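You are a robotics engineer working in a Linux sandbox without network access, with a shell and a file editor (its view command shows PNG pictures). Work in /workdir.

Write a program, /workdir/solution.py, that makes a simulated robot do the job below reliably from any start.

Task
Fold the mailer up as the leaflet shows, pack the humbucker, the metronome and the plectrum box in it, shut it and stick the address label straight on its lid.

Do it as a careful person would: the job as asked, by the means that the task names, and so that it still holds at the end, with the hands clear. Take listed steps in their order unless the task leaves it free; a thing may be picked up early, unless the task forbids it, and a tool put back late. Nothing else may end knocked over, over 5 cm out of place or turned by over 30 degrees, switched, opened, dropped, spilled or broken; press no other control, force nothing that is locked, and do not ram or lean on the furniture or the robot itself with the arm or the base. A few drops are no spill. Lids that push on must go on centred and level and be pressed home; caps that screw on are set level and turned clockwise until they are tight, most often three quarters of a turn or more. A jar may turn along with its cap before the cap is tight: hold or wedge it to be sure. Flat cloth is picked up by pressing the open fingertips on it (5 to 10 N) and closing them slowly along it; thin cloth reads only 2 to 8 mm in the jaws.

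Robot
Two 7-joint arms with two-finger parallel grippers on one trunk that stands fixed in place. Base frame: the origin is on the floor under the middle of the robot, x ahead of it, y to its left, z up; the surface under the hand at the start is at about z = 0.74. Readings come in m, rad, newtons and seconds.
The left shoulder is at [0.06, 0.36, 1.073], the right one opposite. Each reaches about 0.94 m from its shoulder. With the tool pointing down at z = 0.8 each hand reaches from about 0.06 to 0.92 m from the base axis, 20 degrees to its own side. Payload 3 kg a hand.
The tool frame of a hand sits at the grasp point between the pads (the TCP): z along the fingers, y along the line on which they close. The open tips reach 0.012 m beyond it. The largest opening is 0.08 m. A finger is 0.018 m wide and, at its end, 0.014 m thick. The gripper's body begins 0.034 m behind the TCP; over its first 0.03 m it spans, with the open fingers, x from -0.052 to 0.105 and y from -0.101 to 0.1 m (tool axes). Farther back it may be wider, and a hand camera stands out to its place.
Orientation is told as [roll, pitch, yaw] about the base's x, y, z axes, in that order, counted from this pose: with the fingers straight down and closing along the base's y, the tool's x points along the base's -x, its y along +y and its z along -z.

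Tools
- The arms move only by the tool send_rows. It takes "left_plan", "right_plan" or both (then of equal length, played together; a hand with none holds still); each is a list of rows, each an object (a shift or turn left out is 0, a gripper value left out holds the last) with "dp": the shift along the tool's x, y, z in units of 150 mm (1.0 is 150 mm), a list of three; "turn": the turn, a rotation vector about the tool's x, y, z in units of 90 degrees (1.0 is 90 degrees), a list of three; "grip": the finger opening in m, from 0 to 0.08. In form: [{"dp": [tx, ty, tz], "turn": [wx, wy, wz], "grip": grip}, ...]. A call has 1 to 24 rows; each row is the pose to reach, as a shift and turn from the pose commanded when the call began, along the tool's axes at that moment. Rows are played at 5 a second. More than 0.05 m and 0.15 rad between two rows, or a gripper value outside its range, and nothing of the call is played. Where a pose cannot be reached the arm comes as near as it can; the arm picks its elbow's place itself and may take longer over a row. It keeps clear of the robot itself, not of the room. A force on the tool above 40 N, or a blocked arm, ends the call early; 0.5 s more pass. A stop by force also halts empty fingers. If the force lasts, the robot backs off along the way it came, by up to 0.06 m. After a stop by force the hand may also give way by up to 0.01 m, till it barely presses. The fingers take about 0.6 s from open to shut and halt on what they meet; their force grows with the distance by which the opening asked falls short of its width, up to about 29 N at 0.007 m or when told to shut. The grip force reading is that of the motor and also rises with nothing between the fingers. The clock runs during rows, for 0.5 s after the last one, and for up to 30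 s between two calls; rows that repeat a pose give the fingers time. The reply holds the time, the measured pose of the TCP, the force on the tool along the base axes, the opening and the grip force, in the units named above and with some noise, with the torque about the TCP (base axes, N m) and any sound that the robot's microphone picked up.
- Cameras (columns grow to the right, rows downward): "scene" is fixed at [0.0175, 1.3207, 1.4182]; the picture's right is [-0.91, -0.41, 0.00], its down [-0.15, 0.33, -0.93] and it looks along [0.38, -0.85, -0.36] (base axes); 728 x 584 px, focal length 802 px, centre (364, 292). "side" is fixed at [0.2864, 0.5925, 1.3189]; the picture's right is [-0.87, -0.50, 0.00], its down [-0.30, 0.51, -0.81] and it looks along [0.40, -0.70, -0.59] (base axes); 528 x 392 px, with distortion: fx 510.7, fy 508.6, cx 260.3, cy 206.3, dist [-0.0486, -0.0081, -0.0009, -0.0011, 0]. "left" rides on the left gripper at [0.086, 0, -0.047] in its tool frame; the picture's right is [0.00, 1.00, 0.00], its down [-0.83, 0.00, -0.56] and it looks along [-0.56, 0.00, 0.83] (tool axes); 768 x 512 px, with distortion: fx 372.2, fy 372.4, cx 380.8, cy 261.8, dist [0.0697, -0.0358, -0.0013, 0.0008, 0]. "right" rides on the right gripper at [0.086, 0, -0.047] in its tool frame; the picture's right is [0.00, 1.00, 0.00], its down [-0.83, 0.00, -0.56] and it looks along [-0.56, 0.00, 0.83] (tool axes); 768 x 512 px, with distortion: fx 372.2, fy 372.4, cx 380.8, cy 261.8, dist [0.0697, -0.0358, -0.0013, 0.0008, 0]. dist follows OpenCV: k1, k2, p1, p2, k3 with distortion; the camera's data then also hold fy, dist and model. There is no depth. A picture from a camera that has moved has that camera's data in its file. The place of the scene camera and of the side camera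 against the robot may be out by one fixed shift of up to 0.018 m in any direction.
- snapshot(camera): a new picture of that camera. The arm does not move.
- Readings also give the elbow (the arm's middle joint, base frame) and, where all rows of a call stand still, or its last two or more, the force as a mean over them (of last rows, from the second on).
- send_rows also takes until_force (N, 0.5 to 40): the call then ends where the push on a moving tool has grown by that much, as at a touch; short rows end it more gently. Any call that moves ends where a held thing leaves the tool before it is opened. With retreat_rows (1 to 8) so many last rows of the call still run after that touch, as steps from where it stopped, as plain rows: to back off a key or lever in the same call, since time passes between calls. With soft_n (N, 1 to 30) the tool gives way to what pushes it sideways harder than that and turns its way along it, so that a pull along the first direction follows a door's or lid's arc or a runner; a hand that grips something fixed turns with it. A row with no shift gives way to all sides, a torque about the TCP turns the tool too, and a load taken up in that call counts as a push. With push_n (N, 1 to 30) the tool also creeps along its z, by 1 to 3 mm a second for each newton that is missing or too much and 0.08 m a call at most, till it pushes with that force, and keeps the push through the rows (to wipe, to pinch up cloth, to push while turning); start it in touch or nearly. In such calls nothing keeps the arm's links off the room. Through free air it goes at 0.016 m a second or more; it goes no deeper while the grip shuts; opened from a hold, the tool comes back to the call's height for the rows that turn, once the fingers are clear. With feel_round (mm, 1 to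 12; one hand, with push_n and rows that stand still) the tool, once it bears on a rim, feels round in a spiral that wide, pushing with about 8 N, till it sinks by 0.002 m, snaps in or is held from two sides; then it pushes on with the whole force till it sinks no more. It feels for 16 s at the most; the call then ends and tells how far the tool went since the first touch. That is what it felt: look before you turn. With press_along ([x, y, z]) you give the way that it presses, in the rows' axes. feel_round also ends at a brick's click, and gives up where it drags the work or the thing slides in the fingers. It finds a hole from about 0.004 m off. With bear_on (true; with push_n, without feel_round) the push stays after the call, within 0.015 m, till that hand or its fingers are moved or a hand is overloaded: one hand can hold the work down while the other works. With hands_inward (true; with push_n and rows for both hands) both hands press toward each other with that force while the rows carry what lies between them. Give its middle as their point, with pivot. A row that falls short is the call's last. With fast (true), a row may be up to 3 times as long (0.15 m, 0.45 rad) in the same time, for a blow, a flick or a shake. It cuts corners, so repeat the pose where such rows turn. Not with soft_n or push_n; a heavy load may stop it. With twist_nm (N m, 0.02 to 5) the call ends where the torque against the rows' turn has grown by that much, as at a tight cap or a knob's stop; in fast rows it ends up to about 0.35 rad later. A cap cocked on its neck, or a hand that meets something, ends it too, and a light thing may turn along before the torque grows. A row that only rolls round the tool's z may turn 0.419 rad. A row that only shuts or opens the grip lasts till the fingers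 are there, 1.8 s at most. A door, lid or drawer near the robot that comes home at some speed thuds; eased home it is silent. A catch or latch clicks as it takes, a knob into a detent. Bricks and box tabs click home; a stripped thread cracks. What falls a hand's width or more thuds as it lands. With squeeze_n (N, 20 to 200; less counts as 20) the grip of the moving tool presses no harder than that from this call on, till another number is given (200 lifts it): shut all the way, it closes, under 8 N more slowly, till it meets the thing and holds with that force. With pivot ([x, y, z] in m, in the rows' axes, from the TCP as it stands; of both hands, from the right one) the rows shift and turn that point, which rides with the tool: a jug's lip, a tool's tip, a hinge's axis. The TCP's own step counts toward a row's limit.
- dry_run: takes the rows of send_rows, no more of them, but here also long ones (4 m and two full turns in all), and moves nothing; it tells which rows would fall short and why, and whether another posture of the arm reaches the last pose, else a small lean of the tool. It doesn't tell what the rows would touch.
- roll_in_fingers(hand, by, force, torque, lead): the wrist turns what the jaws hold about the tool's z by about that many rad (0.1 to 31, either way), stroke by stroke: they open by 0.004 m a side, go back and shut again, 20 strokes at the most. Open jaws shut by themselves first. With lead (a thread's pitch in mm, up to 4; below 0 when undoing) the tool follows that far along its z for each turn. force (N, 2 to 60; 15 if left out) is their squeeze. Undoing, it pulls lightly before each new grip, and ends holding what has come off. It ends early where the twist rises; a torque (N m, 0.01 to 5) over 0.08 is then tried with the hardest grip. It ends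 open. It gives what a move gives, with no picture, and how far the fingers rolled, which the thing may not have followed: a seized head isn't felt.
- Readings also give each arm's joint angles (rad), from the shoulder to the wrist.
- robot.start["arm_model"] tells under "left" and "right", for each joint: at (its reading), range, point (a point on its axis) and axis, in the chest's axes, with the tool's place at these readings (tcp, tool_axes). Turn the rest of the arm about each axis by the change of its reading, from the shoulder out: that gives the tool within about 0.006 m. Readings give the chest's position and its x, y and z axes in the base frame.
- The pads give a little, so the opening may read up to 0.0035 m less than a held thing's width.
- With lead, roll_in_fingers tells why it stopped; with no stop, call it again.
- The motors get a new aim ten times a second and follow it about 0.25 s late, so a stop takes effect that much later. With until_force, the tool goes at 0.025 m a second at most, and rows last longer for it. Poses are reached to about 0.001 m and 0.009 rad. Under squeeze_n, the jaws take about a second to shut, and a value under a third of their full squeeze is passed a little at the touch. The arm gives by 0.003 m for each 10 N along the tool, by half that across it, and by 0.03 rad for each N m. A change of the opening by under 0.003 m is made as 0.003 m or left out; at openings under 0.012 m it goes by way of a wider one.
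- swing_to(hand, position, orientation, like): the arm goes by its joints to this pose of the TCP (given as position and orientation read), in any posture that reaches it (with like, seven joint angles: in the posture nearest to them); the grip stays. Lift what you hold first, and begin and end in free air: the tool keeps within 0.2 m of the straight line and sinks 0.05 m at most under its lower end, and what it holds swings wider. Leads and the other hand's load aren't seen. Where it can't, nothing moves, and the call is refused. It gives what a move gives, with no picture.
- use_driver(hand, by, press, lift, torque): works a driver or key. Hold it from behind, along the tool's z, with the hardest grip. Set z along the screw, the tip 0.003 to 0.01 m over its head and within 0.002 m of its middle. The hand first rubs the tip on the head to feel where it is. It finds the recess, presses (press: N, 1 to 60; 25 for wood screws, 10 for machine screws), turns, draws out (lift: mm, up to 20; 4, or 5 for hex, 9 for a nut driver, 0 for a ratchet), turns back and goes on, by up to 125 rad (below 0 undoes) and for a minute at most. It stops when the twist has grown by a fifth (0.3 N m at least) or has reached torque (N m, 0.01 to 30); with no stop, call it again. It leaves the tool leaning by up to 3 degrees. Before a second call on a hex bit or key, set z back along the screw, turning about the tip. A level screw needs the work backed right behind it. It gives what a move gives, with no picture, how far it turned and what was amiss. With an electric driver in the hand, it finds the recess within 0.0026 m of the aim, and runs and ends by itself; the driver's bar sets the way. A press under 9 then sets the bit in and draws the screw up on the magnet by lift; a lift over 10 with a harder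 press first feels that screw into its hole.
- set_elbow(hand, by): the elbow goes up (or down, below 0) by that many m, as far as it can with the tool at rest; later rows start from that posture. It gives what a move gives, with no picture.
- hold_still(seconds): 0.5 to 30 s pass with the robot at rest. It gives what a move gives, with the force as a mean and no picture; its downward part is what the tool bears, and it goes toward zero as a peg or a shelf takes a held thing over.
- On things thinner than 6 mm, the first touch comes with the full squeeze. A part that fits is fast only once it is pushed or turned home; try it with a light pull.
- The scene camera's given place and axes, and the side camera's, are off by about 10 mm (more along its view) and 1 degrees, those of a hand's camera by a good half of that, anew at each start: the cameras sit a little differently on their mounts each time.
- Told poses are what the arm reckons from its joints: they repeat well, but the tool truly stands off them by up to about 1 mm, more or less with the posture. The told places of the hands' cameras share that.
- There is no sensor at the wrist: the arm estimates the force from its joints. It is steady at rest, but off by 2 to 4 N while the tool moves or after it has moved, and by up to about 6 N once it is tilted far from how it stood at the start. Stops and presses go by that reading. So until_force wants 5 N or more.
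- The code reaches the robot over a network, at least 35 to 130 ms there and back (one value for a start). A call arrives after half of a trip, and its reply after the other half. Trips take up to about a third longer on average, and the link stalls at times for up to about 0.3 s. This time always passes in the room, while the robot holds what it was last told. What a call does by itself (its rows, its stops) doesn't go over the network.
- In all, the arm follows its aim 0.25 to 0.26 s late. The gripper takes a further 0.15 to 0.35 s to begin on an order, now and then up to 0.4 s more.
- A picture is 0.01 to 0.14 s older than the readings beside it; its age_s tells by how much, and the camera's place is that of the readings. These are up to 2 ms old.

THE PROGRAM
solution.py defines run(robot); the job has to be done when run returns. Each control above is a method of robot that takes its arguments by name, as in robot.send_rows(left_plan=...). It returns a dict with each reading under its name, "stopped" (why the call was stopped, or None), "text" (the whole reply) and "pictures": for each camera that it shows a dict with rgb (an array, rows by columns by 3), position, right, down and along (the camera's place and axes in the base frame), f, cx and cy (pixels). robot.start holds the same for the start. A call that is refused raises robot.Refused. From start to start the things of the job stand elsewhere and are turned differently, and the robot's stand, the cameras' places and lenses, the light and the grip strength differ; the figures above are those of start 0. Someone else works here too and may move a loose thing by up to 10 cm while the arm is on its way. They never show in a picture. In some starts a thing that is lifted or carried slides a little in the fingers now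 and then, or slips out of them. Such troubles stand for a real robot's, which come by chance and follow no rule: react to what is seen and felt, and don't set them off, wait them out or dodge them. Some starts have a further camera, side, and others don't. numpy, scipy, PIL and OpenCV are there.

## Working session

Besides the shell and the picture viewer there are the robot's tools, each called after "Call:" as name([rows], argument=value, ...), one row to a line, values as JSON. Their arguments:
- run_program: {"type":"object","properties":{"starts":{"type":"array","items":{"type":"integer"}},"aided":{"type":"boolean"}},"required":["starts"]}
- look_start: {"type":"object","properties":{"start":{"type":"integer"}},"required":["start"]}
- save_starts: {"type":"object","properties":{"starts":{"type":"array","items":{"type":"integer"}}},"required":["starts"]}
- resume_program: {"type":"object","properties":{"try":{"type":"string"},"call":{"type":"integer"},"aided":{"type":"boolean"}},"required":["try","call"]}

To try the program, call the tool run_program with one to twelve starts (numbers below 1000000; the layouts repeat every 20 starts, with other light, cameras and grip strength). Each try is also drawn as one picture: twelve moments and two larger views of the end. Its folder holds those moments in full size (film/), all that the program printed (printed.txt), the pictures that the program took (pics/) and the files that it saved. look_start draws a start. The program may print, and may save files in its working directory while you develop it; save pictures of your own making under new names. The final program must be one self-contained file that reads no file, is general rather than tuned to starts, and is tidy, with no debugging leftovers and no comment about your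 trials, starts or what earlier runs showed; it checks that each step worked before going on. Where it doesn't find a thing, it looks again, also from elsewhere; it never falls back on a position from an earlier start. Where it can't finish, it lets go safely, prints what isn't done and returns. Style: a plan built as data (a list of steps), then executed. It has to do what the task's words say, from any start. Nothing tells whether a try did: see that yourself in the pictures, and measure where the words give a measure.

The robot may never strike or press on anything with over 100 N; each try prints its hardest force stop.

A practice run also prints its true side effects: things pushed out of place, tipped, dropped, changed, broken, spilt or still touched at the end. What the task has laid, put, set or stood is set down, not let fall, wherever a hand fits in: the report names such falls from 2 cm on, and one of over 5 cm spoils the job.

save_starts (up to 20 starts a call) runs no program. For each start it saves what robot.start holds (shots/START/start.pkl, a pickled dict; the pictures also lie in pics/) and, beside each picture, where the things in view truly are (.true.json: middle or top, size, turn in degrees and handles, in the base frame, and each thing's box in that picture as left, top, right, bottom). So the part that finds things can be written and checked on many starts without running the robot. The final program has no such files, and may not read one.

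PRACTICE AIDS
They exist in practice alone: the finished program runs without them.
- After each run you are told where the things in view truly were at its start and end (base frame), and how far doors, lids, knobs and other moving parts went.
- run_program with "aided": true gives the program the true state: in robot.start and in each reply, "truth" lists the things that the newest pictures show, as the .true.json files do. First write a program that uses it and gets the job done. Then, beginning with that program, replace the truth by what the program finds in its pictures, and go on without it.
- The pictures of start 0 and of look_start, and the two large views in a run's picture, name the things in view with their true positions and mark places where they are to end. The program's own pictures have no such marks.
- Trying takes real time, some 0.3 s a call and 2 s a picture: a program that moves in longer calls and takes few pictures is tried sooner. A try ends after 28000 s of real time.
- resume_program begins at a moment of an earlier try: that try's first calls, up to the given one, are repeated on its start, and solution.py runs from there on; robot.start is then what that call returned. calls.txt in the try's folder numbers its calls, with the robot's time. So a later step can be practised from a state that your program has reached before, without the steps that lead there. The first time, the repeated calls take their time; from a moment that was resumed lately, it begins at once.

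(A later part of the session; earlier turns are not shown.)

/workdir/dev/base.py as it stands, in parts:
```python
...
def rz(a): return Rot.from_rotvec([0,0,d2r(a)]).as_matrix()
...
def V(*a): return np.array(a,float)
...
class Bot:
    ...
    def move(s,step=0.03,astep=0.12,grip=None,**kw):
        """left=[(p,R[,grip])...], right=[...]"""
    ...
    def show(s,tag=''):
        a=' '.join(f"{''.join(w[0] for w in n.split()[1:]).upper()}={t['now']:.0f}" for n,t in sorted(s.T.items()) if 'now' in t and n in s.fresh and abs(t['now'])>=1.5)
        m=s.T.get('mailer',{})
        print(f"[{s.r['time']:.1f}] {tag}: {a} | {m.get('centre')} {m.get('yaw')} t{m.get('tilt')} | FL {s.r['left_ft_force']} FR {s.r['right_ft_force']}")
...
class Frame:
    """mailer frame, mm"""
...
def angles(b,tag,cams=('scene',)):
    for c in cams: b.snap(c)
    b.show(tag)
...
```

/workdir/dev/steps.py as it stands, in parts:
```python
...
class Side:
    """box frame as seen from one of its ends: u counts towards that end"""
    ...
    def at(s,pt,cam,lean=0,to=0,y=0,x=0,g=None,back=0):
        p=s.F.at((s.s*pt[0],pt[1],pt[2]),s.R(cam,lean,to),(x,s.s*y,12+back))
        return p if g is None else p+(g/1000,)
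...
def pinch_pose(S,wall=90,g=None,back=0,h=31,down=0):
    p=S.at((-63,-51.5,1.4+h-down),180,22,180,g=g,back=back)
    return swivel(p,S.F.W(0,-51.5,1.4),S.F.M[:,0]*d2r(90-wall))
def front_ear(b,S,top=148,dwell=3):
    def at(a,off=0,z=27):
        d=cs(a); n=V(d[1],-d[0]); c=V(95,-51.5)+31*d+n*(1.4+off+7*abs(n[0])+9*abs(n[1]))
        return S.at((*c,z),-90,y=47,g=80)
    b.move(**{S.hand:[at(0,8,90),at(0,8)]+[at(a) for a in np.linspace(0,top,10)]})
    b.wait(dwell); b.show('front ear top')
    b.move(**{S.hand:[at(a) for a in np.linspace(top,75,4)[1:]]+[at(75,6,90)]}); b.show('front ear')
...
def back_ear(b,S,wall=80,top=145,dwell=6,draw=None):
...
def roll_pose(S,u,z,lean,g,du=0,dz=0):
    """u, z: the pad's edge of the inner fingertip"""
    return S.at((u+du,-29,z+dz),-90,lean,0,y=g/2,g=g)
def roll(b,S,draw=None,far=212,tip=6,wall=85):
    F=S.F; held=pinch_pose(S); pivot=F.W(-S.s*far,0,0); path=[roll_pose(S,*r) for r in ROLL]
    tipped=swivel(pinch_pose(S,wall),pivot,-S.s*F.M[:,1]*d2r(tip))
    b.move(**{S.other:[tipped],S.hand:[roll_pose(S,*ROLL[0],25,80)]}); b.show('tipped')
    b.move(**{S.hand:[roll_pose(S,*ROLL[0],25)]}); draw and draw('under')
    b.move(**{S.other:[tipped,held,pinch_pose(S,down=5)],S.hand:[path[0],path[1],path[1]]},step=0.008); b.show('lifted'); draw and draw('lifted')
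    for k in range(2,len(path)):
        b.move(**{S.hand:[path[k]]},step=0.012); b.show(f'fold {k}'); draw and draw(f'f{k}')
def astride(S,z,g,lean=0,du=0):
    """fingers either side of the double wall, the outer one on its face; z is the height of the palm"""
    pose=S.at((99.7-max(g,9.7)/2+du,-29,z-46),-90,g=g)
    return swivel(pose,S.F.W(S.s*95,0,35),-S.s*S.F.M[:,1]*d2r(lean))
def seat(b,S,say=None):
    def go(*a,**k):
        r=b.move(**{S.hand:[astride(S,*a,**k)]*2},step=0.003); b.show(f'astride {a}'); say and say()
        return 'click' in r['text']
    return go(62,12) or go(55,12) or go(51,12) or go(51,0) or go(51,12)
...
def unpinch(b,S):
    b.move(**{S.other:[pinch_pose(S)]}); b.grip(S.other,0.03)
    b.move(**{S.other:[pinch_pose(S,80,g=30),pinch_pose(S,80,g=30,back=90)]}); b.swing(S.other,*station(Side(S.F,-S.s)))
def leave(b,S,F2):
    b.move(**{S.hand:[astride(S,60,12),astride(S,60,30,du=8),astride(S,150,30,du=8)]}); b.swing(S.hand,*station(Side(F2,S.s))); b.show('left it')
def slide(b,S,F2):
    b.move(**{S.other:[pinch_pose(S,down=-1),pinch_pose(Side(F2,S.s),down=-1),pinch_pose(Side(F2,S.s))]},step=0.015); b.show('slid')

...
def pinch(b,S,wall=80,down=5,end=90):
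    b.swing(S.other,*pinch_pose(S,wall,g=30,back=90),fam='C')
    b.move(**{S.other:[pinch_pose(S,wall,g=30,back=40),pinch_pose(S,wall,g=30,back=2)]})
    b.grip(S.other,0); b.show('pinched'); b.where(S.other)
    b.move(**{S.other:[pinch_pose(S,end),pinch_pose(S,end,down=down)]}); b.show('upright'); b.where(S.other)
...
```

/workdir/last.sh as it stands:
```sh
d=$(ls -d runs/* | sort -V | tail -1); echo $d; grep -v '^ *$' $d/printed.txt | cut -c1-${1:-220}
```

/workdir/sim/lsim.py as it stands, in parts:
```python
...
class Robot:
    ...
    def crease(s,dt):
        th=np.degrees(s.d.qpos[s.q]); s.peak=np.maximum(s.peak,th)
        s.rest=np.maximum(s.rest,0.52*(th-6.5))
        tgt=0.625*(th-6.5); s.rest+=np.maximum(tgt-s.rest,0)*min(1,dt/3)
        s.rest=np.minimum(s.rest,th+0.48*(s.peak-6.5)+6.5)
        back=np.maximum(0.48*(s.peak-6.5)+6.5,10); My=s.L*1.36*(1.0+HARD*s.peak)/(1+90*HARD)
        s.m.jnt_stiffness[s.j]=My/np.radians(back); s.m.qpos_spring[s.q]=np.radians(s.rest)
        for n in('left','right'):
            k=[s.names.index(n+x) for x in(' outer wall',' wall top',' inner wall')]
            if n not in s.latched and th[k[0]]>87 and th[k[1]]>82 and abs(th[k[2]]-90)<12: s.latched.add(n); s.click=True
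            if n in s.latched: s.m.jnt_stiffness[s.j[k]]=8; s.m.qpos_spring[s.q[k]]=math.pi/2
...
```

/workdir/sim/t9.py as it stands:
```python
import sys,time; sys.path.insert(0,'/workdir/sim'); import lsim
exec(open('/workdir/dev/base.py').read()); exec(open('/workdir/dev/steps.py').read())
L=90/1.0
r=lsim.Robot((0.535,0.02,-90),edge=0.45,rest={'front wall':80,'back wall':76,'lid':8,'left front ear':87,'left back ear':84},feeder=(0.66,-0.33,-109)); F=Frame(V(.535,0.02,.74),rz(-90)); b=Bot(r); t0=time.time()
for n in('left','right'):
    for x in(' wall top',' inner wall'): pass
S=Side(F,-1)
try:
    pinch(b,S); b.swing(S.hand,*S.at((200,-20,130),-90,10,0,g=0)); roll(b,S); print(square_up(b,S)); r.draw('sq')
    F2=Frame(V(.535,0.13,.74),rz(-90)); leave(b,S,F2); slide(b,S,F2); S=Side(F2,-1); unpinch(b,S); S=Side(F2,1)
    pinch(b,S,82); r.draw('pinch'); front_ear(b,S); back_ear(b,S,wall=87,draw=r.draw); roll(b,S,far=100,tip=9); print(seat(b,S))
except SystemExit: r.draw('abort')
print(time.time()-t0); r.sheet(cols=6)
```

```bash
cd /workdir && python - <<'E'
s=open('dev/steps.py').read()
s=s.replace("return S.at((u+du,-29,z+dz),-90,lean,0,y=g/2,g=g)","return S.at((u+du,np.interp(lean,(5,25),(-20,-28)),z+dz),-90,lean,0,y=g/2,g=g)")
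s=s.replace("pose=S.at((99.7-max(g,9.7)/2+du,-29,z-46),-90,g=g)","pose=S.at((99.7-max(g,9.7)/2+du,-20,z-46),-90,g=g)")
open('dev/steps.py','w').write(s)
E
timeout 500 python sim/t9.py 2>&1 | cut -c1-200 | grep -v "^    \(left\|right\)" | grep -v "fold [2-9]" | sed 's/np.float64//g' | tail -n +12
```

```text
[20.1] astride (63, 16): BW=77 FW=90 LBE=89 LFE=89 LIW=110 LOW=89 LWT=59 L=8 | [0.5351, 0.0189, 0.7415] -90.2 t0 | FL [-0.7, -1.7, 4.6] FR [-2.0, -2.8, 11.2]
   !! t=21.1 {('left wall top', 'left:body'): (7.1)}
   ?? t=21.1 {'apart': 0.2}
[21.1] astride (56, 16): BW=77 FW=90 LBE=89 LFE=89 LIW=110 LOW=89 LWT=61 L=8 | [0.535, 0.019, 0.7415] -90.1 t0 | FL [-4.0, -1.7, 10.4] FR [-1.8, -2.5, 14.4]
   !! t=21.6 {('left wall top', 'left:body'): (3.8)}
   ?? t=21.6 {'apart': 0.201}
   !! t=22.2 {('left wall top', 'left:body'): (3.5)}
   ?? t=22.2 {'apart': 0.201}
   !! t=23.4 {('left wall top', 'left:body'): (3.2)}
   ?? t=23.4 {'apart': 0.197}
   !! t=25.1 {('left wall top', 'left:body'): (3.0)}
   !! t=25.6 {('left wall top', 'left:body'): (2.8)}
   !! t=26.1 {('left wall top', 'left:body'): (2.7)}
   !! t=30.9 {('left wall top', 'left:body'): (2.7)}
[30.9] behind: BW=81 FW=87 LBE=89 LFE=89 LIW=102 LOW=89 LWT=70 L=8 | [0.535, 0.0191, 0.7415] -90.1 t0 | FL [-0.1, -0.9, 5.9] FR [0.0, 0.0, 0.0]
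   !! t=32.8 {('left wall top', 'left:body'): (4.2), ('left:box', 'lid'): (2.9)}
[32.8] pushed: BW=90 FW=83 LBE=89 LFE=89 LIW=98 LOW=89 LWT=74 L=11 | [0.5324, 0.0184, 0.7423] -91.6 t0 | FL [-0.6, -0.9, 4.6] FR [1.3, -0.4, 0.1]
   !! t=33.6 {('left wall top', 'left:body'): (22.0), ('left:box', 'lid'): (3.5), ('left:wrist', 'tuck flap'): (0.8)}
[33.6] astride (56, 0): BW=90 FW=83 LBE=89 LFE=89 LIW=109 LOW=89 LWT=72 L=11 | [0.5324, 0.0181, 0.7416] -91.4 t0 | FL [-0.3, -1.6, 3.7] FR [1.2, 0.5, 0.2]
   !! t=34.5 {('left:box', 'lid'): (1.2), ('left wall top', 'left:body'): (5.8)}
[34.5] astride (52, 0): BW=90 FW=83 LBE=89 LFE=89 LIW=107 LOW=89 LWT=74 L=11 | [0.5324, 0.0183, 0.7415] -91.4 t0 | FL [-3.8, -0.6, 15.4] FR [1.0, -0.9, 0.3]
   !! t=38.9 {('left:box', 'lid'): (0.5), ('left wall top', 'left:body'): (5.8)}
   >> ['heard: click']
[38.9] lid free: BW=85 FW=85 LBE=90 LFE=90 LIW=91 LOW=90 LWT=91 L=8 | [0.5342, 0.02, 0.7415] -90.4 t0 | FL [-0.4, 0.4, 10.1] FR [0.0, 0.0, 0.0]
   !! t=40.6 {('left wall top', 'left:body'): (5.6)}
   !! t=41.1 {('left wall top', 'left:body'): (5.4)}
   !! t=41.6 {('left wall top', 'left:body'): (5.4)}
   !! t=42.6 {('left wall top', 'left:body'): (5.4)}
   ?? t=42.6 {'apart': 0.201}
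   !! t=43.2 {('left wall top', 'left:body'): (7.1)}
   ?? t=43.2 {'apart': 0.201}
[43.2] pinched: BW=85 FW=84 LBE=90 LFE=90 LIW=91 LOW=90 LWT=91 L=8 | [0.534, 0.0197, 0.7418] -90.5 t0 | FL [-0.7, 0.3, 9.5] FR [0.9, 1.3, -1.2]
   !! t=44.0 {('left wall top', 'left:body'): (5.6), ('lid', 'right:body'): (0.6)}
   ?? t=44.0 {'apart': 0.199}
[44.0] upright: BW=85 FW=91 LBE=90 LFE=90 LIW=90 LOW=90 LWT=91 L=7 | [0.5351, 0.0201, 0.7415] -89.9 t0 | FL [-0.8, -0.2, 11.2] FR [-3.7, -2.1, 8.6]
   !! t=44.7 {('lid', 'right:body'): (0.3), ('left wall top', 'left:body'): (7.6)}
   ?? t=44.7 {'apart': 0.202}
[44.7] astride (51, 12): BW=85 FW=91 LBE=90 LFE=90 LIW=90 LOW=90 LWT=90 L=7 | [0.5351, 0.0201, 0.7415] -89.9 t0 | FL [0.6, 1.3, 13.6] FR [2.6, -2.1, 6.6]
   !! t=45.3 {('lid', 'right:body'): (0.2), ('left wall top', 'left:body'): (7.0)}
   ?? t=45.3 {'apart': 0.203}
[45.3] astride (51, 0): BW=85 FW=91 LBE=89 LFE=89 LIW=91 LOW=90 LWT=91 L=7 | [0.5352, 0.0198, 0.7415] -89.9 t0 | FL [0.9, 0.7, 11.1] FR [-1.0, -2.6, 4.1]
   !! t=46.0 {('lid', 'right:body'): (0.2), ('left wall top', 'left:body'): (9.0)}
   ?? t=46.0 {'apart': 0.202}
[46.0] astride (50, 12): BW=85 FW=91 LBE=90 LFE=90 LIW=90 LOW=90 LWT=90 L=8 | [0.5352, 0.0199, 0.7415] -89.9 t0 | FL [1.4, 1.9, 14.6] FR [2.5, -2.1, 3.7]
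False
   !! t=47.2 {('lid', 'right:body'): (0.3), ('left wall top', 'left:body'): (7.1)}
   ?? t=47.2 {'apart': 0.201}
   !! t=48.9 {('lid', 'right:body'): (0.3)}
   !! t=49.4 {('lid', 'right:body'): (0.2)}
   !! t=49.9 {('lid', 'right:body'): (0.3)}
[49.9] left it: BW=85 FW=91 LBE=89 LFE=89 LIW=90 LOW=90 LWT=90 L=7 | [0.536, 0.0202, 0.7415] -90.3 t0 | FL [0.0, 0.0, 0.0] FR [-2.6, -0.0, 5.2]
   !! t=52.1 {('lid', 'right:body'): (0.2)}
[52.1] slid: BW=85 FW=90 LBE=89 LFE=89 LIW=90 LOW=90 LWT=90 L=8 | [0.5353, 0.131, 0.7415] -90.1 t0 | FL [0.0, 0.0, 0.0] FR [-0.3, 0.1, 0.2]
[61.3] pinched: BW=85 FW=85 LBE=89 LFE=89 LIW=90 LOW=90 LWT=90 L=8 | [0.5346, 0.1305, 0.7443] -89.9 t3 | FL [0.2, 0.0, -0.2] FR [0.0, 0.0, 0.0]
[62.2] upright: BW=85 FW=90 LBE=89 LFE=89 LIW=90 LOW=90 LWT=90 L=8 | [0.5349, 0.1299, 0.7415] -90.0 t0 | FL [-1.0, 3.2, 19.5] FR [0.0, 0.0, 0.0]
   !! t=67.2 {('left:body', 'lid'): (0.3)}
[68.7] front ear top: BW=85 FW=90 LBE=89 LFE=89 LIW=90 LOW=90 LWT=90 L=8 RFE=148 | [0.5351, 0.1321, 0.7415] -89.6 t0 | FL [-4.4, 2.7, 14.7] FR [1.0, -1.6, 1.2]
[70.1] front ear: BW=85 FW=90 LBE=89 LFE=89 LIW=90 LOW=90 LWT=90 L=8 RFE=86 | [0.5343, 0.1309, 0.7415] -90.2 t0 | FL [-1.3, 3.8, 11.9] FR [0.0, 0.0, 0.0]
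   !! t=75.9 {('left:body', 'lid'): (0.1)}
[75.9] back ear 45: BW=85 FW=90 LBE=89 LFE=89 LIW=90 LOW=90 LWT=90 L=8 RBE=42 RFE=86 | [0.5343, 0.1307, 0.7417] -90.2 t0 | FL [-1.1, 0.7, 6.3] FR [0.7, -1.5, -0.6]
   !! t=78.1 {('left:body', 'lid'): (0.1)}
[78.1] back ear 100: BW=85 FW=90 LBE=89 LFE=89 LIW=90 LOW=90 LWT=90 L=8 RBE=97 RFE=86 | [0.5349, 0.1311, 0.7419] -89.8 t0 | FL [-1.1, 0.6, 6.0] FR [1.0, -2.3, -0.6]
   ?? t=79.0 {'apart': 0.188}
[79.0] back ear 145: BW=85 FW=90 LBE=89 LFE=89 LIW=90 LOW=90 LWT=90 L=8 RBE=137 RFE=86 | [0.5369, 0.1323, 0.7414] -88.5 t0 | FL [-0.7, 2.8, 6.3] FR [-0.4, -2.2, 0.8]
[79.6] back ear top: BW=85 FW=90 LBE=89 LFE=89 LIW=90 LOW=90 LWT=90 L=8 RBE=137 RFE=86 | [0.5367, 0.1322, 0.7414] -88.5 t0 | FL [-0.8, 1.6, 5.2] FR [-0.9, -1.2, 1.3]
[81.2] back ear: BW=85 FW=90 LBE=89 LFE=89 LIW=90 LOW=90 LWT=90 L=8 RBE=81 RFE=86 | [0.5349, 0.1308, 0.7415] -89.8 t0 | FL [-1.1, 0.8, 6.1] FR [0.0, 0.0, 0.0]
[84.7] tipped: BW=85 FW=85 LBE=89 LFE=89 LIW=90 LOW=90 LWT=90 L=8 RBE=81 RFE=86 | [0.5346, 0.1325, 0.7595] -90.0 t9 | FL [-0.1, -0.2, -0.3] FR [0.0, 0.0, 0.0]
[87.2] lifted: BW=85 FW=90 LBE=89 LFE=89 LIW=90 LOW=90 LWT=90 L=8 RBE=81 RFE=86 RIW=11 ROW=18 RWT=13 | [0.5349, 0.13, 0.7416] -90.0 t0 | FL [-0.9, -1.0, 5.4] FR [0.1, -1.2, -0.6]
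[92.9] fold 10: BW=85 FW=90 LBE=89 LFE=89 LIW=90 LOW=90 LWT=90 L=8 RBE=90 RFE=90 RIW=12 ROW=91 RWT=72 | [0.5348, 0.1308, 0.7415] -89.9 t0 | FL [8.0, 1.0, 13.0] FR [-0.9, -1.8, 2.1]
[93.7] fold 11: BW=85 FW=90 LBE=89 LFE=89 LIW=90 LOW=90 LWT=90 L=8 RBE=89 RFE=89 RIW=19 ROW=88 RWT=92 | [0.5356, 0.131, 0.7414] -89.6 t0 | FL [-0.8, 0.6, 4.3] FR [-1.5, -0.3, 2.7]
   ?? t=94.4 {'apart': 0.19}
[94.4] fold 12: BW=85 FW=90 LBE=89 LFE=89 LIW=90 LOW=90 LWT=90 L=8 RBE=89 RFE=89 RIW=48 ROW=88 RWT=93 | [0.5355, 0.1314, 0.7414] -89.5 t0 | FL [-0.8, 1.4, 6.6] FR [-1.0, -0.7, 3.9]
   ?? t=94.8 {'apart': 0.195}
[94.8] fold 13: BW=86 FW=90 LBE=89 LFE=89 LIW=90 LOW=90 LWT=90 L=8 RBE=89 RFE=89 RIW=69 ROW=88 RWT=92 | [0.5355, 0.1312, 0.7414] -89.6 t0 | FL [-1.0, 2.0, 5.4] FR [-0.1, 1.7, 2.7]
   ?? t=95.9 {'apart': 0.196}
   >> ['heard: click']
[95.9] astride (62, 12): BW=85 FW=90 LBE=89 LFE=89 LIW=90 LOW=90 LWT=90 L=8 RBE=89 RFE=89 RIW=87 ROW=88 RWT=83 | [0.5354, 0.1321, 0.7415] -89.6 t0 | FL [-0.9, 3.1, 4.8] FR [-2.2, 7.2, 19.8]
True
20.23814058303833
```

```bash
cd /workdir && tail -3 runs/037_start1/calls.txt && cat > dev/e26.py <<'E'
def run_(robot):
    b=Bot(robot); F=Frame(V(.535,0.02,.74),rz(-90)); S=Side(F,-1); b.lenient=1
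    b.cmd['right']=pinch_pose(S,92,down=2)[:2] if 0 else b.cmd['right']
    F2=Frame(V(.535,0.13,.74),rz(-90))
    leave(b,S,F2); slide(b,S,F2); S=Side(F2,-1); unpinch(b,S); angles(b,'free'); S=Side(F2,1)
    pinch(b,S,82,down=6); angles(b,'pinch'); front_ear(b,S); angles(b,'fe'); back_ear(b,S,wall=87); angles(b,'be')
    roll(b,S,far=100,tip=9); angles(b,'rolled'); print(seat(b,S)); angles(b,'seated')
E
cat dev/base.py dev/steps.py dev/e26.py > solution.py
```

```text
169 253.6 s snapshot
170 253.7 s snapshot
171 253.7 s snapshot
```

Call:
resume_program(try="037_start1", call=62, aided=true)

```text
start 1: the program ran to its end; ended at 233 s after 59 calls; force stops 0; side effects: po humbucker was dropped, not set down; picture: runs/040_start1/film.png
truly, at the start (base frame, m): mailer middle [0.521, -0.018, 0.741], turned -91.0 degrees; humbucker middle [0.586, 0.333, 0.75], turned 125.0 degrees; mailer inside top [0.525, -0.018, 0.743], turned -91.0 degrees; metronome middle [0.635, 0.217, 0.749], turned 26.0 degrees; plectrum box middle [0.737, 0.342, 0.749], turned 141.0 degrees; address label middle [0.647, -0.33, 0.816], turned -109.0 degrees; power lead middle [0.575, 0.472, 0.742]; power plug middle [0.687, 0.451, 0.745], turned 90.0 degrees; power plug middle [0.687, 0.493, 0.745], turned 90.0 degrees; patch lead middle [0.573, 0.558, 0.743]; patch plug middle [0.694, 0.537, 0.746], turned 90.0 degrees; mailer right back ear middle [0.594, -0.137, 0.741], turned to 0.0 degrees (shut 90.0, open 0.0); mailer right wall top middle [0.517, -0.172, 0.741], turned to 0.0 degrees (shut 90.0, open 0.0); mailer right inner wall middle [0.516, -0.201, 0.741], turned to 0.0 degrees (shut 90.0, open 0.0); mailer right lid wing middle [0.673, -0.128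, 0.741], turned to 0.0 degrees (shut 90.0, open 0.0); patch plug middle [0.694, 0.579, 0.746], turned 90.0 degrees
truly, at the end (base frame, m): mailer middle [0.239, 0.116, 0.122], turned 136.0 degrees; humbucker middle [0.544, 0.295, 0.75], turned 100.0 degrees; metronome middle [0.748, 0.162, 0.749], turned 11.0 degrees; plectrum box middle [0.737, 0.342, 0.749], turned 141.0 degrees; address label middle [0.647, -0.33, 0.816], turned -109.0 degrees; power lead middle [0.575, 0.472, 0.742]; power plug middle [0.687, 0.451, 0.745], turned 90.0 degrees; power plug middle [0.687, 0.493, 0.745], turned 90.0 degrees; patch lead middle [0.573, 0.558, 0.743]; label feeder middle [0.697, -0.347, 0.777], turned -109.0 degrees; leaflet middle [0.951, -0.07, 0.873], turned -93.0 degrees
truly, parts that move: mailer right back ear turns from 90 (shut) to 0 (open) degrees: 0 at the start, -0.9 to 1.4 on the way, 1.1 at the end; mailer right wall top turns from 90 (shut) to 0 (open) degrees: 0 at the start, 0 to 0 on the way, 0 at the end; mailer right inner wall turns from 90 (shut) to 0 (open) degrees: 0 at the start, -0.1 to 0 on the way, -0 at the end; mailer right lid wing turns from 90 (shut) to 0 (open) degrees: 0 at the start, -0.4 to 12.7 on the way, -0.4 at the end; mailer left lid wing turns from 90 (shut) to 0 (open) degrees: 0 at the start, 0 to 1.4 on the way, 1.4 at the end; mailer left inner wall turns from 90 (shut) to 0 (open) degrees: 0.6 at the start, 0.6 to 0.6 on the way, 0.6 at the end; mailer left wall top turns from 90 (shut) to 0 (open) degrees: -0.6 at the start, -0.6 to -0.6 on the way, -0.6 at the end; mailer left back ear turns from 90 (shut) to 0 (open) degrees: -0.9 at the start, -0.9 to -0.9 on the way, -0.9 at the end
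```

Call:
resume_program(try="037_start1", call=171, aided=true)

```text
start 1: the program ran to its end; ended at 345 s after 59 calls; force stops 0; side effects: po mailer front is still touched; po mailer right side is still touched; po mailer right inner is still touched; picture: runs/041_start1/film.png
truly, at the start (base frame, m): mailer middle [0.521, -0.018, 0.741], turned -91.0 degrees; humbucker middle [0.586, 0.333, 0.75], turned 125.0 degrees; mailer inside top [0.525, -0.018, 0.743], turned -91.0 degrees; metronome middle [0.635, 0.217, 0.749], turned 26.0 degrees; plectrum box middle [0.737, 0.342, 0.749], turned 141.0 degrees; address label middle [0.647, -0.33, 0.816], turned -109.0 degrees; power lead middle [0.575, 0.472, 0.742]; power plug middle [0.687, 0.451, 0.745], turned 90.0 degrees; power plug middle [0.687, 0.493, 0.745], turned 90.0 degrees; patch lead middle [0.573, 0.558, 0.743]; patch plug middle [0.694, 0.537, 0.746], turned 90.0 degrees; mailer right back ear middle [0.594, -0.137, 0.741], turned to 0.0 degrees (shut 90.0, open 0.0); mailer right wall top middle [0.517, -0.172, 0.741], turned to 0.0 degrees (shut 90.0, open 0.0); mailer right inner wall middle [0.516, -0.201, 0.741], turned to 0.0 degrees (shut 90.0, open 0.0); mailer right lid wing middle [0.673, -0.128, 0.741], turned to 0.0 degrees (shut 90.0, open 0.0); patch plug middle [0.694, 0.579, 0.746], turned 90.0 degrees
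truly, at the end (base frame, m): mailer middle [0.537, 0.131, 0.741], turned -90.0 degrees; humbucker middle [0.75, 0.249, 0.75], turned -180.0 degrees; mailer inside top [0.541, 0.131, 0.743], turned -90.0 degrees; metronome middle [0.75, 0.169, 0.749], turned 0.0 degrees; plectrum box middle [0.737, 0.342, 0.749], turned 141.0 degrees; address label middle [0.647, -0.33, 0.816], turned -109.0 degrees; mailer right front ear middle [0.508, 0.035, 0.767], turned to 89.4 degrees (shut 90.0, open 0.0); mailer right inner wall middle [0.537, 0.047, 0.77], turned to 69.6 degrees (shut 90.0, open 0.0); mailer right outer wall middle [0.537, 0.032, 0.768], turned to 89.5 degrees (shut 90.0, open 0.0); mailer right wall top middle [0.537, 0.035, 0.794], turned to 91.7 degrees (shut 90.0, open 0.0); mailer left front ear middle [0.507, 0.225, 0.767], turned to 89.4 degrees (shut 90.0, open 0.0); mailer right back ear middle [0.567, 0.036, 0.767], turned to 89.4 degrees (shut 90.0, open 0.0); mailer left inner wall middle [0.536, 0.222, 0.769], turned to 89.0 degrees (shut 90.0, open 0.0); mailer left wall top middle [0.536, 0.226, 0.794], turned to 90.2 degrees (shut 90.0, open 0.0); mailer left outer wall middle [0.536, 0.229, 0.768], turned to 89.4 degrees (shut 90.0, open 0.0); mailer front wall middle [0.485, 0.13, 0.768], turned to 89.7 degrees (shut 90.0, open 0.0)
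truly, parts that move: mailer right back ear turns from 90 (shut) to 0 (open) degrees: 0 at the start, -0.8 to 136.7 on the way, 89.4 at the end; mailer right wall top turns from 90 (shut) to 0 (open) degrees: 0 at the start, -9.9 to 99.3 on the way, 91.7 at the end; mailer right inner wall turns from 90 (shut) to 0 (open) degrees: 0 at the start, -9.9 to 69.6 on the way, 69.6 at the end; mailer right lid wing turns from 90 (shut) to 0 (open) degrees: 0 at the start, 0 to 5.3 on the way, 5.3 at the end; mailer left front ear turns from 90 (shut) to 0 (open) degrees: 89.9 at the start, 89.3 to 89.9 on the way, 89.4 at the end; mailer left inner wall turns from 90 (shut) to 0 (open) degrees: 121.6 at the start, 87.9 to 121.8 on the way, 89 at the end; mailer left outer wall turns from 90 (shut) to 0 (open) degrees: 90.4 at the start, 89.4 to 90.4 on the way, 89.4 at the end; mailer left wall top turns from 90 (shut) to 0 (open) degrees: 53.6 at the start, 46.8 to 91.6 on the way, 90.2 at the end
```

```bash
cd /workdir && ./last.sh 230 | grep -v "^    \(left\|right\)"; cat runs/041_start1/calls.txt | tail -32 | cut -c1-60
```

```text
runs/041_start1
[261.8] left it: BW=87 FW=92 LFE=89 L=5 | [0.537, 0.02, 0.741] -89.0 t0 | FL [0.9, -1.2, 2.4] FR [-2.5, -0.6, 4.8]
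[264.3] slid: BW=88 FW=91 L=5 | [0.534, 0.129, 0.742] -90.0 t0 | FL [0.9, -1.4, 1.9] FR [-2.7, -0.6, 3.2]
[273.1] free: LBE=89 LIW=88 LOW=90 LWT=91 | [0.534, 0.129, 0.741] -90.0 t0 | FL [0.5, -1.8, 1.1] FR [0.2, -1.3, 0.3]
[280.2] pinched: BW=88 FW=90 LBE=89 LFE=89 LIW=89 LOW=89 LWT=91 L=6 | [0.535, 0.129, 0.749] -90.0 t8 | FL [0.8, 1.5, 0.2] FR [0.0, -0.5, 0.6]
[281.3] upright: BW=88 FW=90 LBE=89 LFE=89 LIW=89 LOW=90 LWT=91 L=6 | [0.535, 0.127, 0.742] -90.0 t0 | FL [-3.0, 1.7, 22.2] FR [-0.1, -0.2, 0.2]
[281.3] pinch: BW=88 FW=90 LBE=89 LFE=89 LIW=89 LOW=90 LWT=91 L=6 | [0.535, 0.127, 0.742] -90.0 t0 | FL [-3.0, 1.7, 22.2] FR [-0.1, -0.2, 0.2]
[291.4] front ear top: FW=90 LFE=89 LIW=89 LOW=90 LWT=90 RFE=154 | [0.537, 0.128, 0.742] -90.0 t0 | FL [-0.5, 0.9, 20.8] FR [-0.5, -1.2, 1.1]
[293.1] front ear: FW=90 LBE=89 LFE=89 LIW=89 LOW=90 LWT=90 RFE=88 | [0.537, 0.128, 0.742] -90.0 t0 | FL [0.0, 0.8, 21.0] FR [-0.7, -0.3, 0.2]
[293.1] fe: FW=90 LBE=89 LFE=89 LIW=89 LOW=90 LWT=90 RFE=88 | [0.537, 0.128, 0.742] -90.0 t0 | FL [0.0, 0.8, 21.0] FR [-0.7, -0.3, 0.2]
[302.5] back ear 45: FW=90 LFE=89 LIW=89 LOW=90 LWT=90 RBE=47 | [0.536, 0.128, 0.742] -90.0 t0 | FL [-0.1, 1.6, 19.7] FR [-0.9, -1.5, 0.4]
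[305.2] back ear 100: FW=89 LFE=89 LIW=89 LOW=90 LWT=90 RBE=93 RFE=87 | [0.542, 0.132, 0.742] -87.0 t0 | FL [0.3, 4.2, 19.0] FR [0.4, -8.0, -1.6]
[307.8] back ear 145: FW=89 LFE=89 LIW=89 LOW=90 LWT=90 RBE=136 RFE=88 RLW=5 | [0.54, 0.132, 0.742] -88.0 t0 | FL [-0.2, 5.0, 19.2] FR [-0.6, -2.1, 0.9]
[314.3] back ear top: FW=89 LFE=89 LIW=89 LOW=90 LWT=90 RBE=137 RFE=88 RLW=5 | [0.54, 0.132, 0.742] -88.0 t0 | FL [0.4, 4.8, 19.2] FR [-0.5, -2.3, 0.9]
[316.4] back ear: FW=90 LBE=89 LFE=89 LIW=89 LOW=90 LWT=90 RFE=88 RLW=5 | [0.539, 0.131, 0.742] -89.0 t0 | FL [0.3, 5.4, 19.5] FR [0.0, 0.1, -0.1]
[320.6] be: BW=89 FW=90 LBE=89 LFE=89 LIW=89 LOW=90 LWT=90 L=5 RLW=5 | [0.538, 0.13, 0.742] -89.0 t0 | FL [0.4, 5.1, 18.9] FR [-0.8, -0.3, -0.8]
[321.8] tipped: BW=89 FW=90 LBE=89 LFE=89 LIW=89 LOW=90 LWT=90 | [0.535, 0.131, 0.759] -90.0 t8 | FL [-0.2, 2.3, -0.5] FR [-0.4, 0.4, 0.4]
[324.9] lifted: FW=90 LBE=89 LFE=89 LIW=89 LOW=90 LWT=90 RFE=88 RIW=12 ROW=16 RWT=12 | [0.536, 0.13, 0.742] -90.0 t0 | FL [-3.7, 5.2, 15.5] FR [-0.9, -2.2, -0.5]
[325.8] fold 2: FW=90 LBE=89 LFE=89 LIW=89 LOW=90 LWT=90 RFE=88 RIW=13 ROW=20 RWT=24 | [0.536, 0.13, 0.742] -90.0 t0 | FL [-2.8, 4.2, 13.9] FR [0.4, -3.5, 0.0]
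[326.8] fold 3: FW=90 LBE=89 LFE=89 LIW=89 LOW=90 LWT=90 RFE=88 RIW=10 ROW=38 RWT=21 | [0.536, 0.13, 0.741] -90.0 t0 | FL [-3.5, 4.4, 15.5] FR [-1.0, -3.3, 1.1]
[327.7] fold 4: FW=90 LBE=89 LFE=89 LIW=89 LOW=90 LWT=90 RFE=88 RIW=6 ROW=57 RWT=15 | [0.536, 0.13, 0.741] -90.0 t0 | FL [-3.7, 4.3, 15.9] FR [-1.5, -1.8, -0.7]
[328.9] fold 5: FW=90 LBE=89 LFE=89 LIW=89 LOW=90 LWT=90 RFE=88 RIW=-7 ROW=73 RWT=2 | [0.536, 0.131, 0.744] -89.0 t1 | FL [-4.1, 7.8, 18.7] FR [0.3, -6.7, -1.4]
[330.2] fold 6: FW=90 LBE=89 LFE=89 LIW=89 LOW=89 LWT=90 RFE=89 RIW=-10 ROW=82 RWT=-10 | [0.537, 0.134, 0.743] -89.0 t1 | FL [-3.1, 11.2, 17.1] FR [-0.4, -15.2, 2.0]
[331.6] fold 7: FW=90 LFE=89 LIW=89 LOW=90 LWT=90 RBE=90 RFE=90 RIW=6 ROW=90 RWT=9 | [0.536, 0.131, 0.742] -90.0 t0 | FL [-3.1, 5.0, 14.8] FR [-0.7, -3.7, -2.0]
[333.1] fold 8: FW=90 LFE=89 LIW=89 LOW=89 LWT=90 RBE=90 RFE=90 RIW=12 ROW=90 RWT=29 | [0.537, 0.131, 0.742] -90.0 t0 | FL [-3.2, 5.1, 14.8] FR [-0.8, -4.5, -0.5]
[334.0] fold 9: FW=90 LFE=89 LIW=89 LOW=89 LWT=90 RBE=90 RFE=90 RIW=10 ROW=90 RWT=45 | [0.537, 0.131, 0.742] -90.0 t0 | FL [-2.9, 4.7, 14.1] FR [0.6, -3.3, 0.9]
[335.2] fold 10: FW=90 LFE=89 LIW=89 LOW=90 LWT=90 RBE=90 RFE=90 RIW=9 ROW=90 RWT=74 | [0.537, 0.131, 0.742] -90.0 t0 | FL [-2.5, 4.4, 14.4] FR [-0.7, -1.2, 2.6]
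[336.4] fold 11: FW=90 LFE=89 LIW=89 LOW=90 LWT=90 RBE=90 RFE=90 RIW=10 ROW=90 RWT=98 | [0.537, 0.131, 0.741] -90.0 t0 | FL [-2.4, 3.4, 14.1] FR [0.5, -0.8, 2.5]
[337.8] fold 12: FW=90 LFE=89 LIW=89 LOW=90 LWT=90 RBE=90 RFE=90 RIW=40 ROW=90 RWT=99 | [0.537, 0.131, 0.741] -90.0 t0 | FL [-2.6, 4.4, 14.4] FR [0.0, 0.1, 3.1]
[339.0] fold 13: FW=90 LFE=89 LIW=89 LOW=90 LWT=90 RBE=90 RFE=90 RIW=58 ROW=90 RWT=99 | [0.537, 0.131, 0.741] -90.0 t0 | FL [-2.1, 3.9, 14.1] FR [1.2, 3.0, 5.5]
[339.0] rolled: FW=90 LFE=89 LIW=89 LOW=90 LWT=90 RBE=90 RFE=90 RIW=58 ROW=90 RWT=99 | [0.537, 0.131, 0.741] -90.0 t0 | FL [-2.1, 3.9, 14.1] FR [1.2, 3.0, 5.5]
[340.4] astride (62, 12): FW=90 LFE=89 LIW=89 LOW=90 LWT=90 RBE=89 RFE=89 RIW=68 ROW=89 RWT=93 | [0.537, 0.131, 0.741] -90.0 t0 | FL [-1.7, 3.7, 13.3] FR [-3.1, 2.3, 17.6]
[341.8] astride (55, 12): FW=90 LFE=89 LIW=89 LOW=90 LWT=90 RBE=89 RFE=89 RIW=68 ROW=89 RWT=93 | [0.537, 0.131, 0.741] -90.0 t0 | FL [-0.9, 4.2, 12.8] FR [-8.0, -1.8, 32.4]
[342.9] astride (51, 12): FW=90 LFE=89 LIW=89 LOW=90 LWT=90 RBE=89 RFE=89 RIW=69 ROW=89 RWT=92 | [0.537, 0.131, 0.741] -90.0 t0 | FL [-0.9, 4.0, 12.7] FR [-8.6, -1.7, 35.7]
[343.8] astride (51, 0): FW=90 LFE=89 LIW=89 LOW=90 LWT=90 RBE=89 RFE=89 RIW=69 ROW=90 RWT=92 | [0.537, 0.131, 0.741] -90.0 t0 | FL [-0.8, 4.0, 12.6] FR [-8.6, 0.0, 36.1]
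[344.8] astride (51, 12): FW=90 LFE=89 LIW=89 LOW=89 LWT=90 RBE=89 RFE=89 RIW=70 ROW=90 RWT=92 | [0.537, 0.131, 0.741] -90.0 t0 | FL [-1.2, 4.1, 12.7] FR [-7.7, -1.4, 36.1]
False
[344.8] seated: FW=90 LFE=89 LIW=89 LOW=89 LWT=90 RBE=89 RFE=89 RIW=70 ROW=90 RWT=92 | [0.537, 0.131, 0.741] -90.0 t0 | FL [-1.2, 4.1, 12.7] FR [-7.7, -1.4, 36.1]
199 300.4 s send_rows
200 302.5 s send_rows
201 305.2 s send_rows
202 307.8 s send_rows
203 314.3 s hold_still
204 316.4 s send_rows
205 318.4 s swing_to
206 319.4 s hold_still
207 320.6 s send_rows
208 320.7 s snapshot
209 321.8 s send_rows
210 323.0 s send_rows
211 324.9 s send_rows
212 325.8 s send_rows
213 326.8 s send_rows
214 327.7 s send_rows
215 328.9 s send_rows
216 330.2 s send_rows
217 331.6 s send_rows
218 333.1 s send_rows
219 334.0 s send_rows
220 335.2 s send_rows
221 336.4 s send_rows
222 337.8 s send_rows
223 339.0 s send_rows
224 339.1 s snapshot
225 340.4 s send_rows
226 341.8 s send_rows
227 342.9 s send_rows
228 343.8 s send_rows
229 344.8 s send_rows
230 344.8 s snapshot
```

View /workdir/runs/041_start1/film.png

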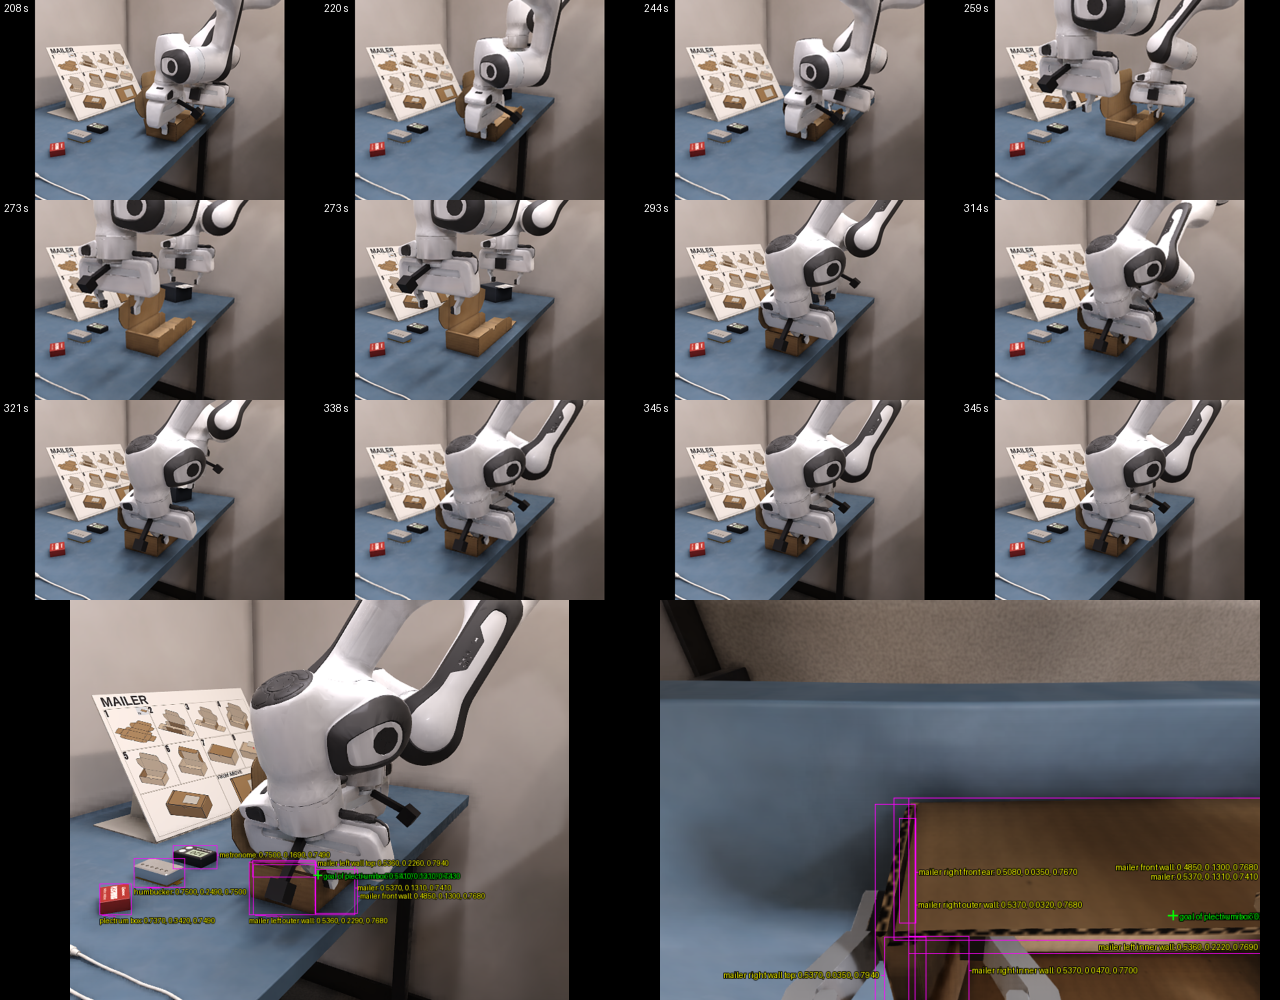

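```bash
cd /workdir && sed -i 's/th\[k\[1\]\]>82 and abs(th\[k\[2\]\]-90)<12/th[k[1]]>82 and abs(th[k[0]]+th[k[1]]+th[k[2]]-270)<3.5/' sim/lsim.py && cat > dev/e27.py <<'E'
def run_(robot):
    b=Bot(robot); F=Frame(V(.535,0.13,.74),rz(-90)); S=Side(F,1); b.lenient=1
    def go(u,z,g=25,lean=0):
        r=b.move(right=[roll_pose(S,u,z,lean,g)],step=0.003); b.show(f'{u} {z} {g}')
    for a in ((72,22),(68,15),(76,16),(80,18),(84,20),(88,22),(91,23)): go(*a)
    for a in ((69,11),(60,11),(55,11),(52,11)):
        r=b.move(right=[astride(S,*a)]*2,step=0.003); b.show(f'astride {a}')
        if 'click' in r['text']: break
    angles(b,'seated')
E
cat dev/base.py dev/steps.py dev/e27.py > solution.py
```

```text
(no output)
```

Call:
resume_program(try="041_start1", call=224, aided=true)

```text
start 1: the program ran to its end; ended at 345 s after 5 calls; force stops 0; side effects: po mailer front is still touched; po mailer right side is still touched; po mailer right inner is still touched; picture: runs/042_start1/film.png
truly, at the start (base frame, m): mailer middle [0.521, -0.018, 0.741], turned -91.0 degrees; humbucker middle [0.586, 0.333, 0.75], turned 125.0 degrees; mailer inside top [0.525, -0.018, 0.743], turned -91.0 degrees; metronome middle [0.635, 0.217, 0.749], turned 26.0 degrees; plectrum box middle [0.737, 0.342, 0.749], turned 141.0 degrees; address label middle [0.647, -0.33, 0.816], turned -109.0 degrees; power lead middle [0.575, 0.472, 0.742]; power plug middle [0.687, 0.451, 0.745], turned 90.0 degrees; power plug middle [0.687, 0.493, 0.745], turned 90.0 degrees; patch lead middle [0.573, 0.558, 0.743]; patch plug middle [0.694, 0.537, 0.746], turned 90.0 degrees; mailer right back ear middle [0.594, -0.137, 0.741], turned to 0.0 degrees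 (shut 90.0, open 0.0); mailer right wall top middle [0.517, -0.172, 0.741], turned to 0.0 degrees (shut 90.0, open 0.0); mailer right inner wall middle [0.516, -0.201, 0.741], turned to 0.0 degrees (shut 90.0, open 0.0); mailer right lid wing middle [0.673, -0.128, 0.741], turned to 0.0 degrees (shut 90.0, open 0.0); patch plug middle [0.694, 0.579, 0.746], turned 90.0 degrees
truly, at the end (base frame, m): mailer middle [0.535, 0.127, 0.741], turned -90.0 degrees; humbucker middle [0.75, 0.249, 0.75], turned -180.0 degrees; mailer inside top [0.539, 0.127, 0.743], turned -90.0 degrees; metronome middle [0.75, 0.169, 0.749], turned 0.0 degrees; plectrum box middle [0.737, 0.342, 0.749], turned 141.0 degrees; address label middle [0.647, -0.33, 0.816], turned -109.0 degrees; mailer right front ear middle [0.505, 0.032, 0.767], turned to 89.4 degrees (shut 90.0, open 0.0); mailer right inner wall middle [0.535, 0.044, 0.77], turned to 61.7 degrees (shut 90.0, open 0.0); mailer right outer wall middle [0.535, 0.029, 0.768], turned to 88.9 degrees (shut 90.0, open 0.0); mailer right wall top middle [0.535, 0.032, 0.794], turned to 98.0 degrees (shut 90.0, open 0.0); mailer left front ear middle [0.507, 0.223, 0.767], turned to 89.4 degrees (shut 90.0, open 0.0); mailer right back ear middle [0.565, 0.032, 0.767], turned to 89.3 degrees (shut 90.0, open 0.0); mailer left inner wall middle [0.536, 0.219, 0.769], turned to 89.0 degrees (shut 90.0, open 0.0); mailer left wall top middle [0.536, 0.223, 0.794], turned to 90.2 degrees (shut 90.0, open 0.0); mailer left outer wall middle [0.536, 0.226, 0.768], turned to 89.5 degrees (shut 90.0, open 0.0); mailer front wall middle [0.484, 0.128, 0.768], turned to 89.9 degrees (shut 90.0, open 0.0)
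truly, parts that move: mailer right back ear turns from 90 (shut) to 0 (open) degrees: 0 at the start, -0.8 to 136.7 on the way, 89.3 at the end; mailer right wall top turns from 90 (shut) to 0 (open) degrees: 0 at the start, -9.9 to 99.3 on the way, 98 at the end; mailer right inner wall turns from 90 (shut) to 0 (open) degrees: 0 at the start, -9.9 to 61.7 on the way, 61.7 at the end; mailer right lid wing turns from 90 (shut) to 0 (open) degrees: 0 at the start, 0 to 5.3 on the way, 5.3 at the end; mailer left wall top turns from 90 (shut) to 0 (open) degrees: 91.3 at the start, 90.2 to 91.3 on the way, 90.2 at the end; mailer right front ear turns from 90 (shut) to 0 (open) degrees: -0.9 at the start, -0.9 to 155.9 on the way, 89.4 at the end; mailer front wall turns from 90 (shut) to 0 (open) degrees: 91.4 at the start, 89.4 to 91.5 on the way, 89.9 at the end; mailer left front ear turns from 90 (shut) to 0 (open) degrees: 89.4 at the start, 89.4 to 89.4 on the way, 89.4 at the end
```

```bash
cd /workdir && ./last.sh 230 | grep -v "^    \(left\|right\)"
```

```text
runs/042_start1
[340.9] 72 22 25: FW=90 LFE=89 LIW=89 LOW=90 LWT=90 RBE=90 RFE=90 RIW=57 ROW=90 RWT=99 | [0.537, 0.13, 0.741] -90.0 t0 | FL [-2.5, 4.0, 14.6] FR [-0.3, -4.5, 5.6]
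[342.0] 68 15 25: FW=90 LFE=89 LIW=89 LOW=90 LWT=90 RBE=90 RFE=90 RIW=58 ROW=90 RWT=99 | [0.537, 0.131, 0.741] -90.0 t0 | FL [-1.9, 5.0, 13.8] FR [1.7, -12.8, 9.5]
[343.1] 76 16 25: FW=90 LFE=89 LIW=89 LOW=90 LWT=90 RBE=89 RFE=89 RIW=60 ROW=89 RWT=98 | [0.536, 0.13, 0.741] -90.0 t0 | FL [-2.5, 4.1, 14.8] FR [1.8, 1.4, 2.1]
   >> ['stopped in row 2 (right hand): the held thing left the tool; the commanded pose is now the measured one']
[344.5] abort: FW=90 LFE=89 LIW=89 LOW=90 LWT=90 RBE=89 RFE=89 RIW=62 ROW=89 RWT=98 | [0.535, 0.127, 0.741] -90.0 t0 | FL [-1.1, -0.3, 0.3] FR [1.0, -0.4, 1.1]
```

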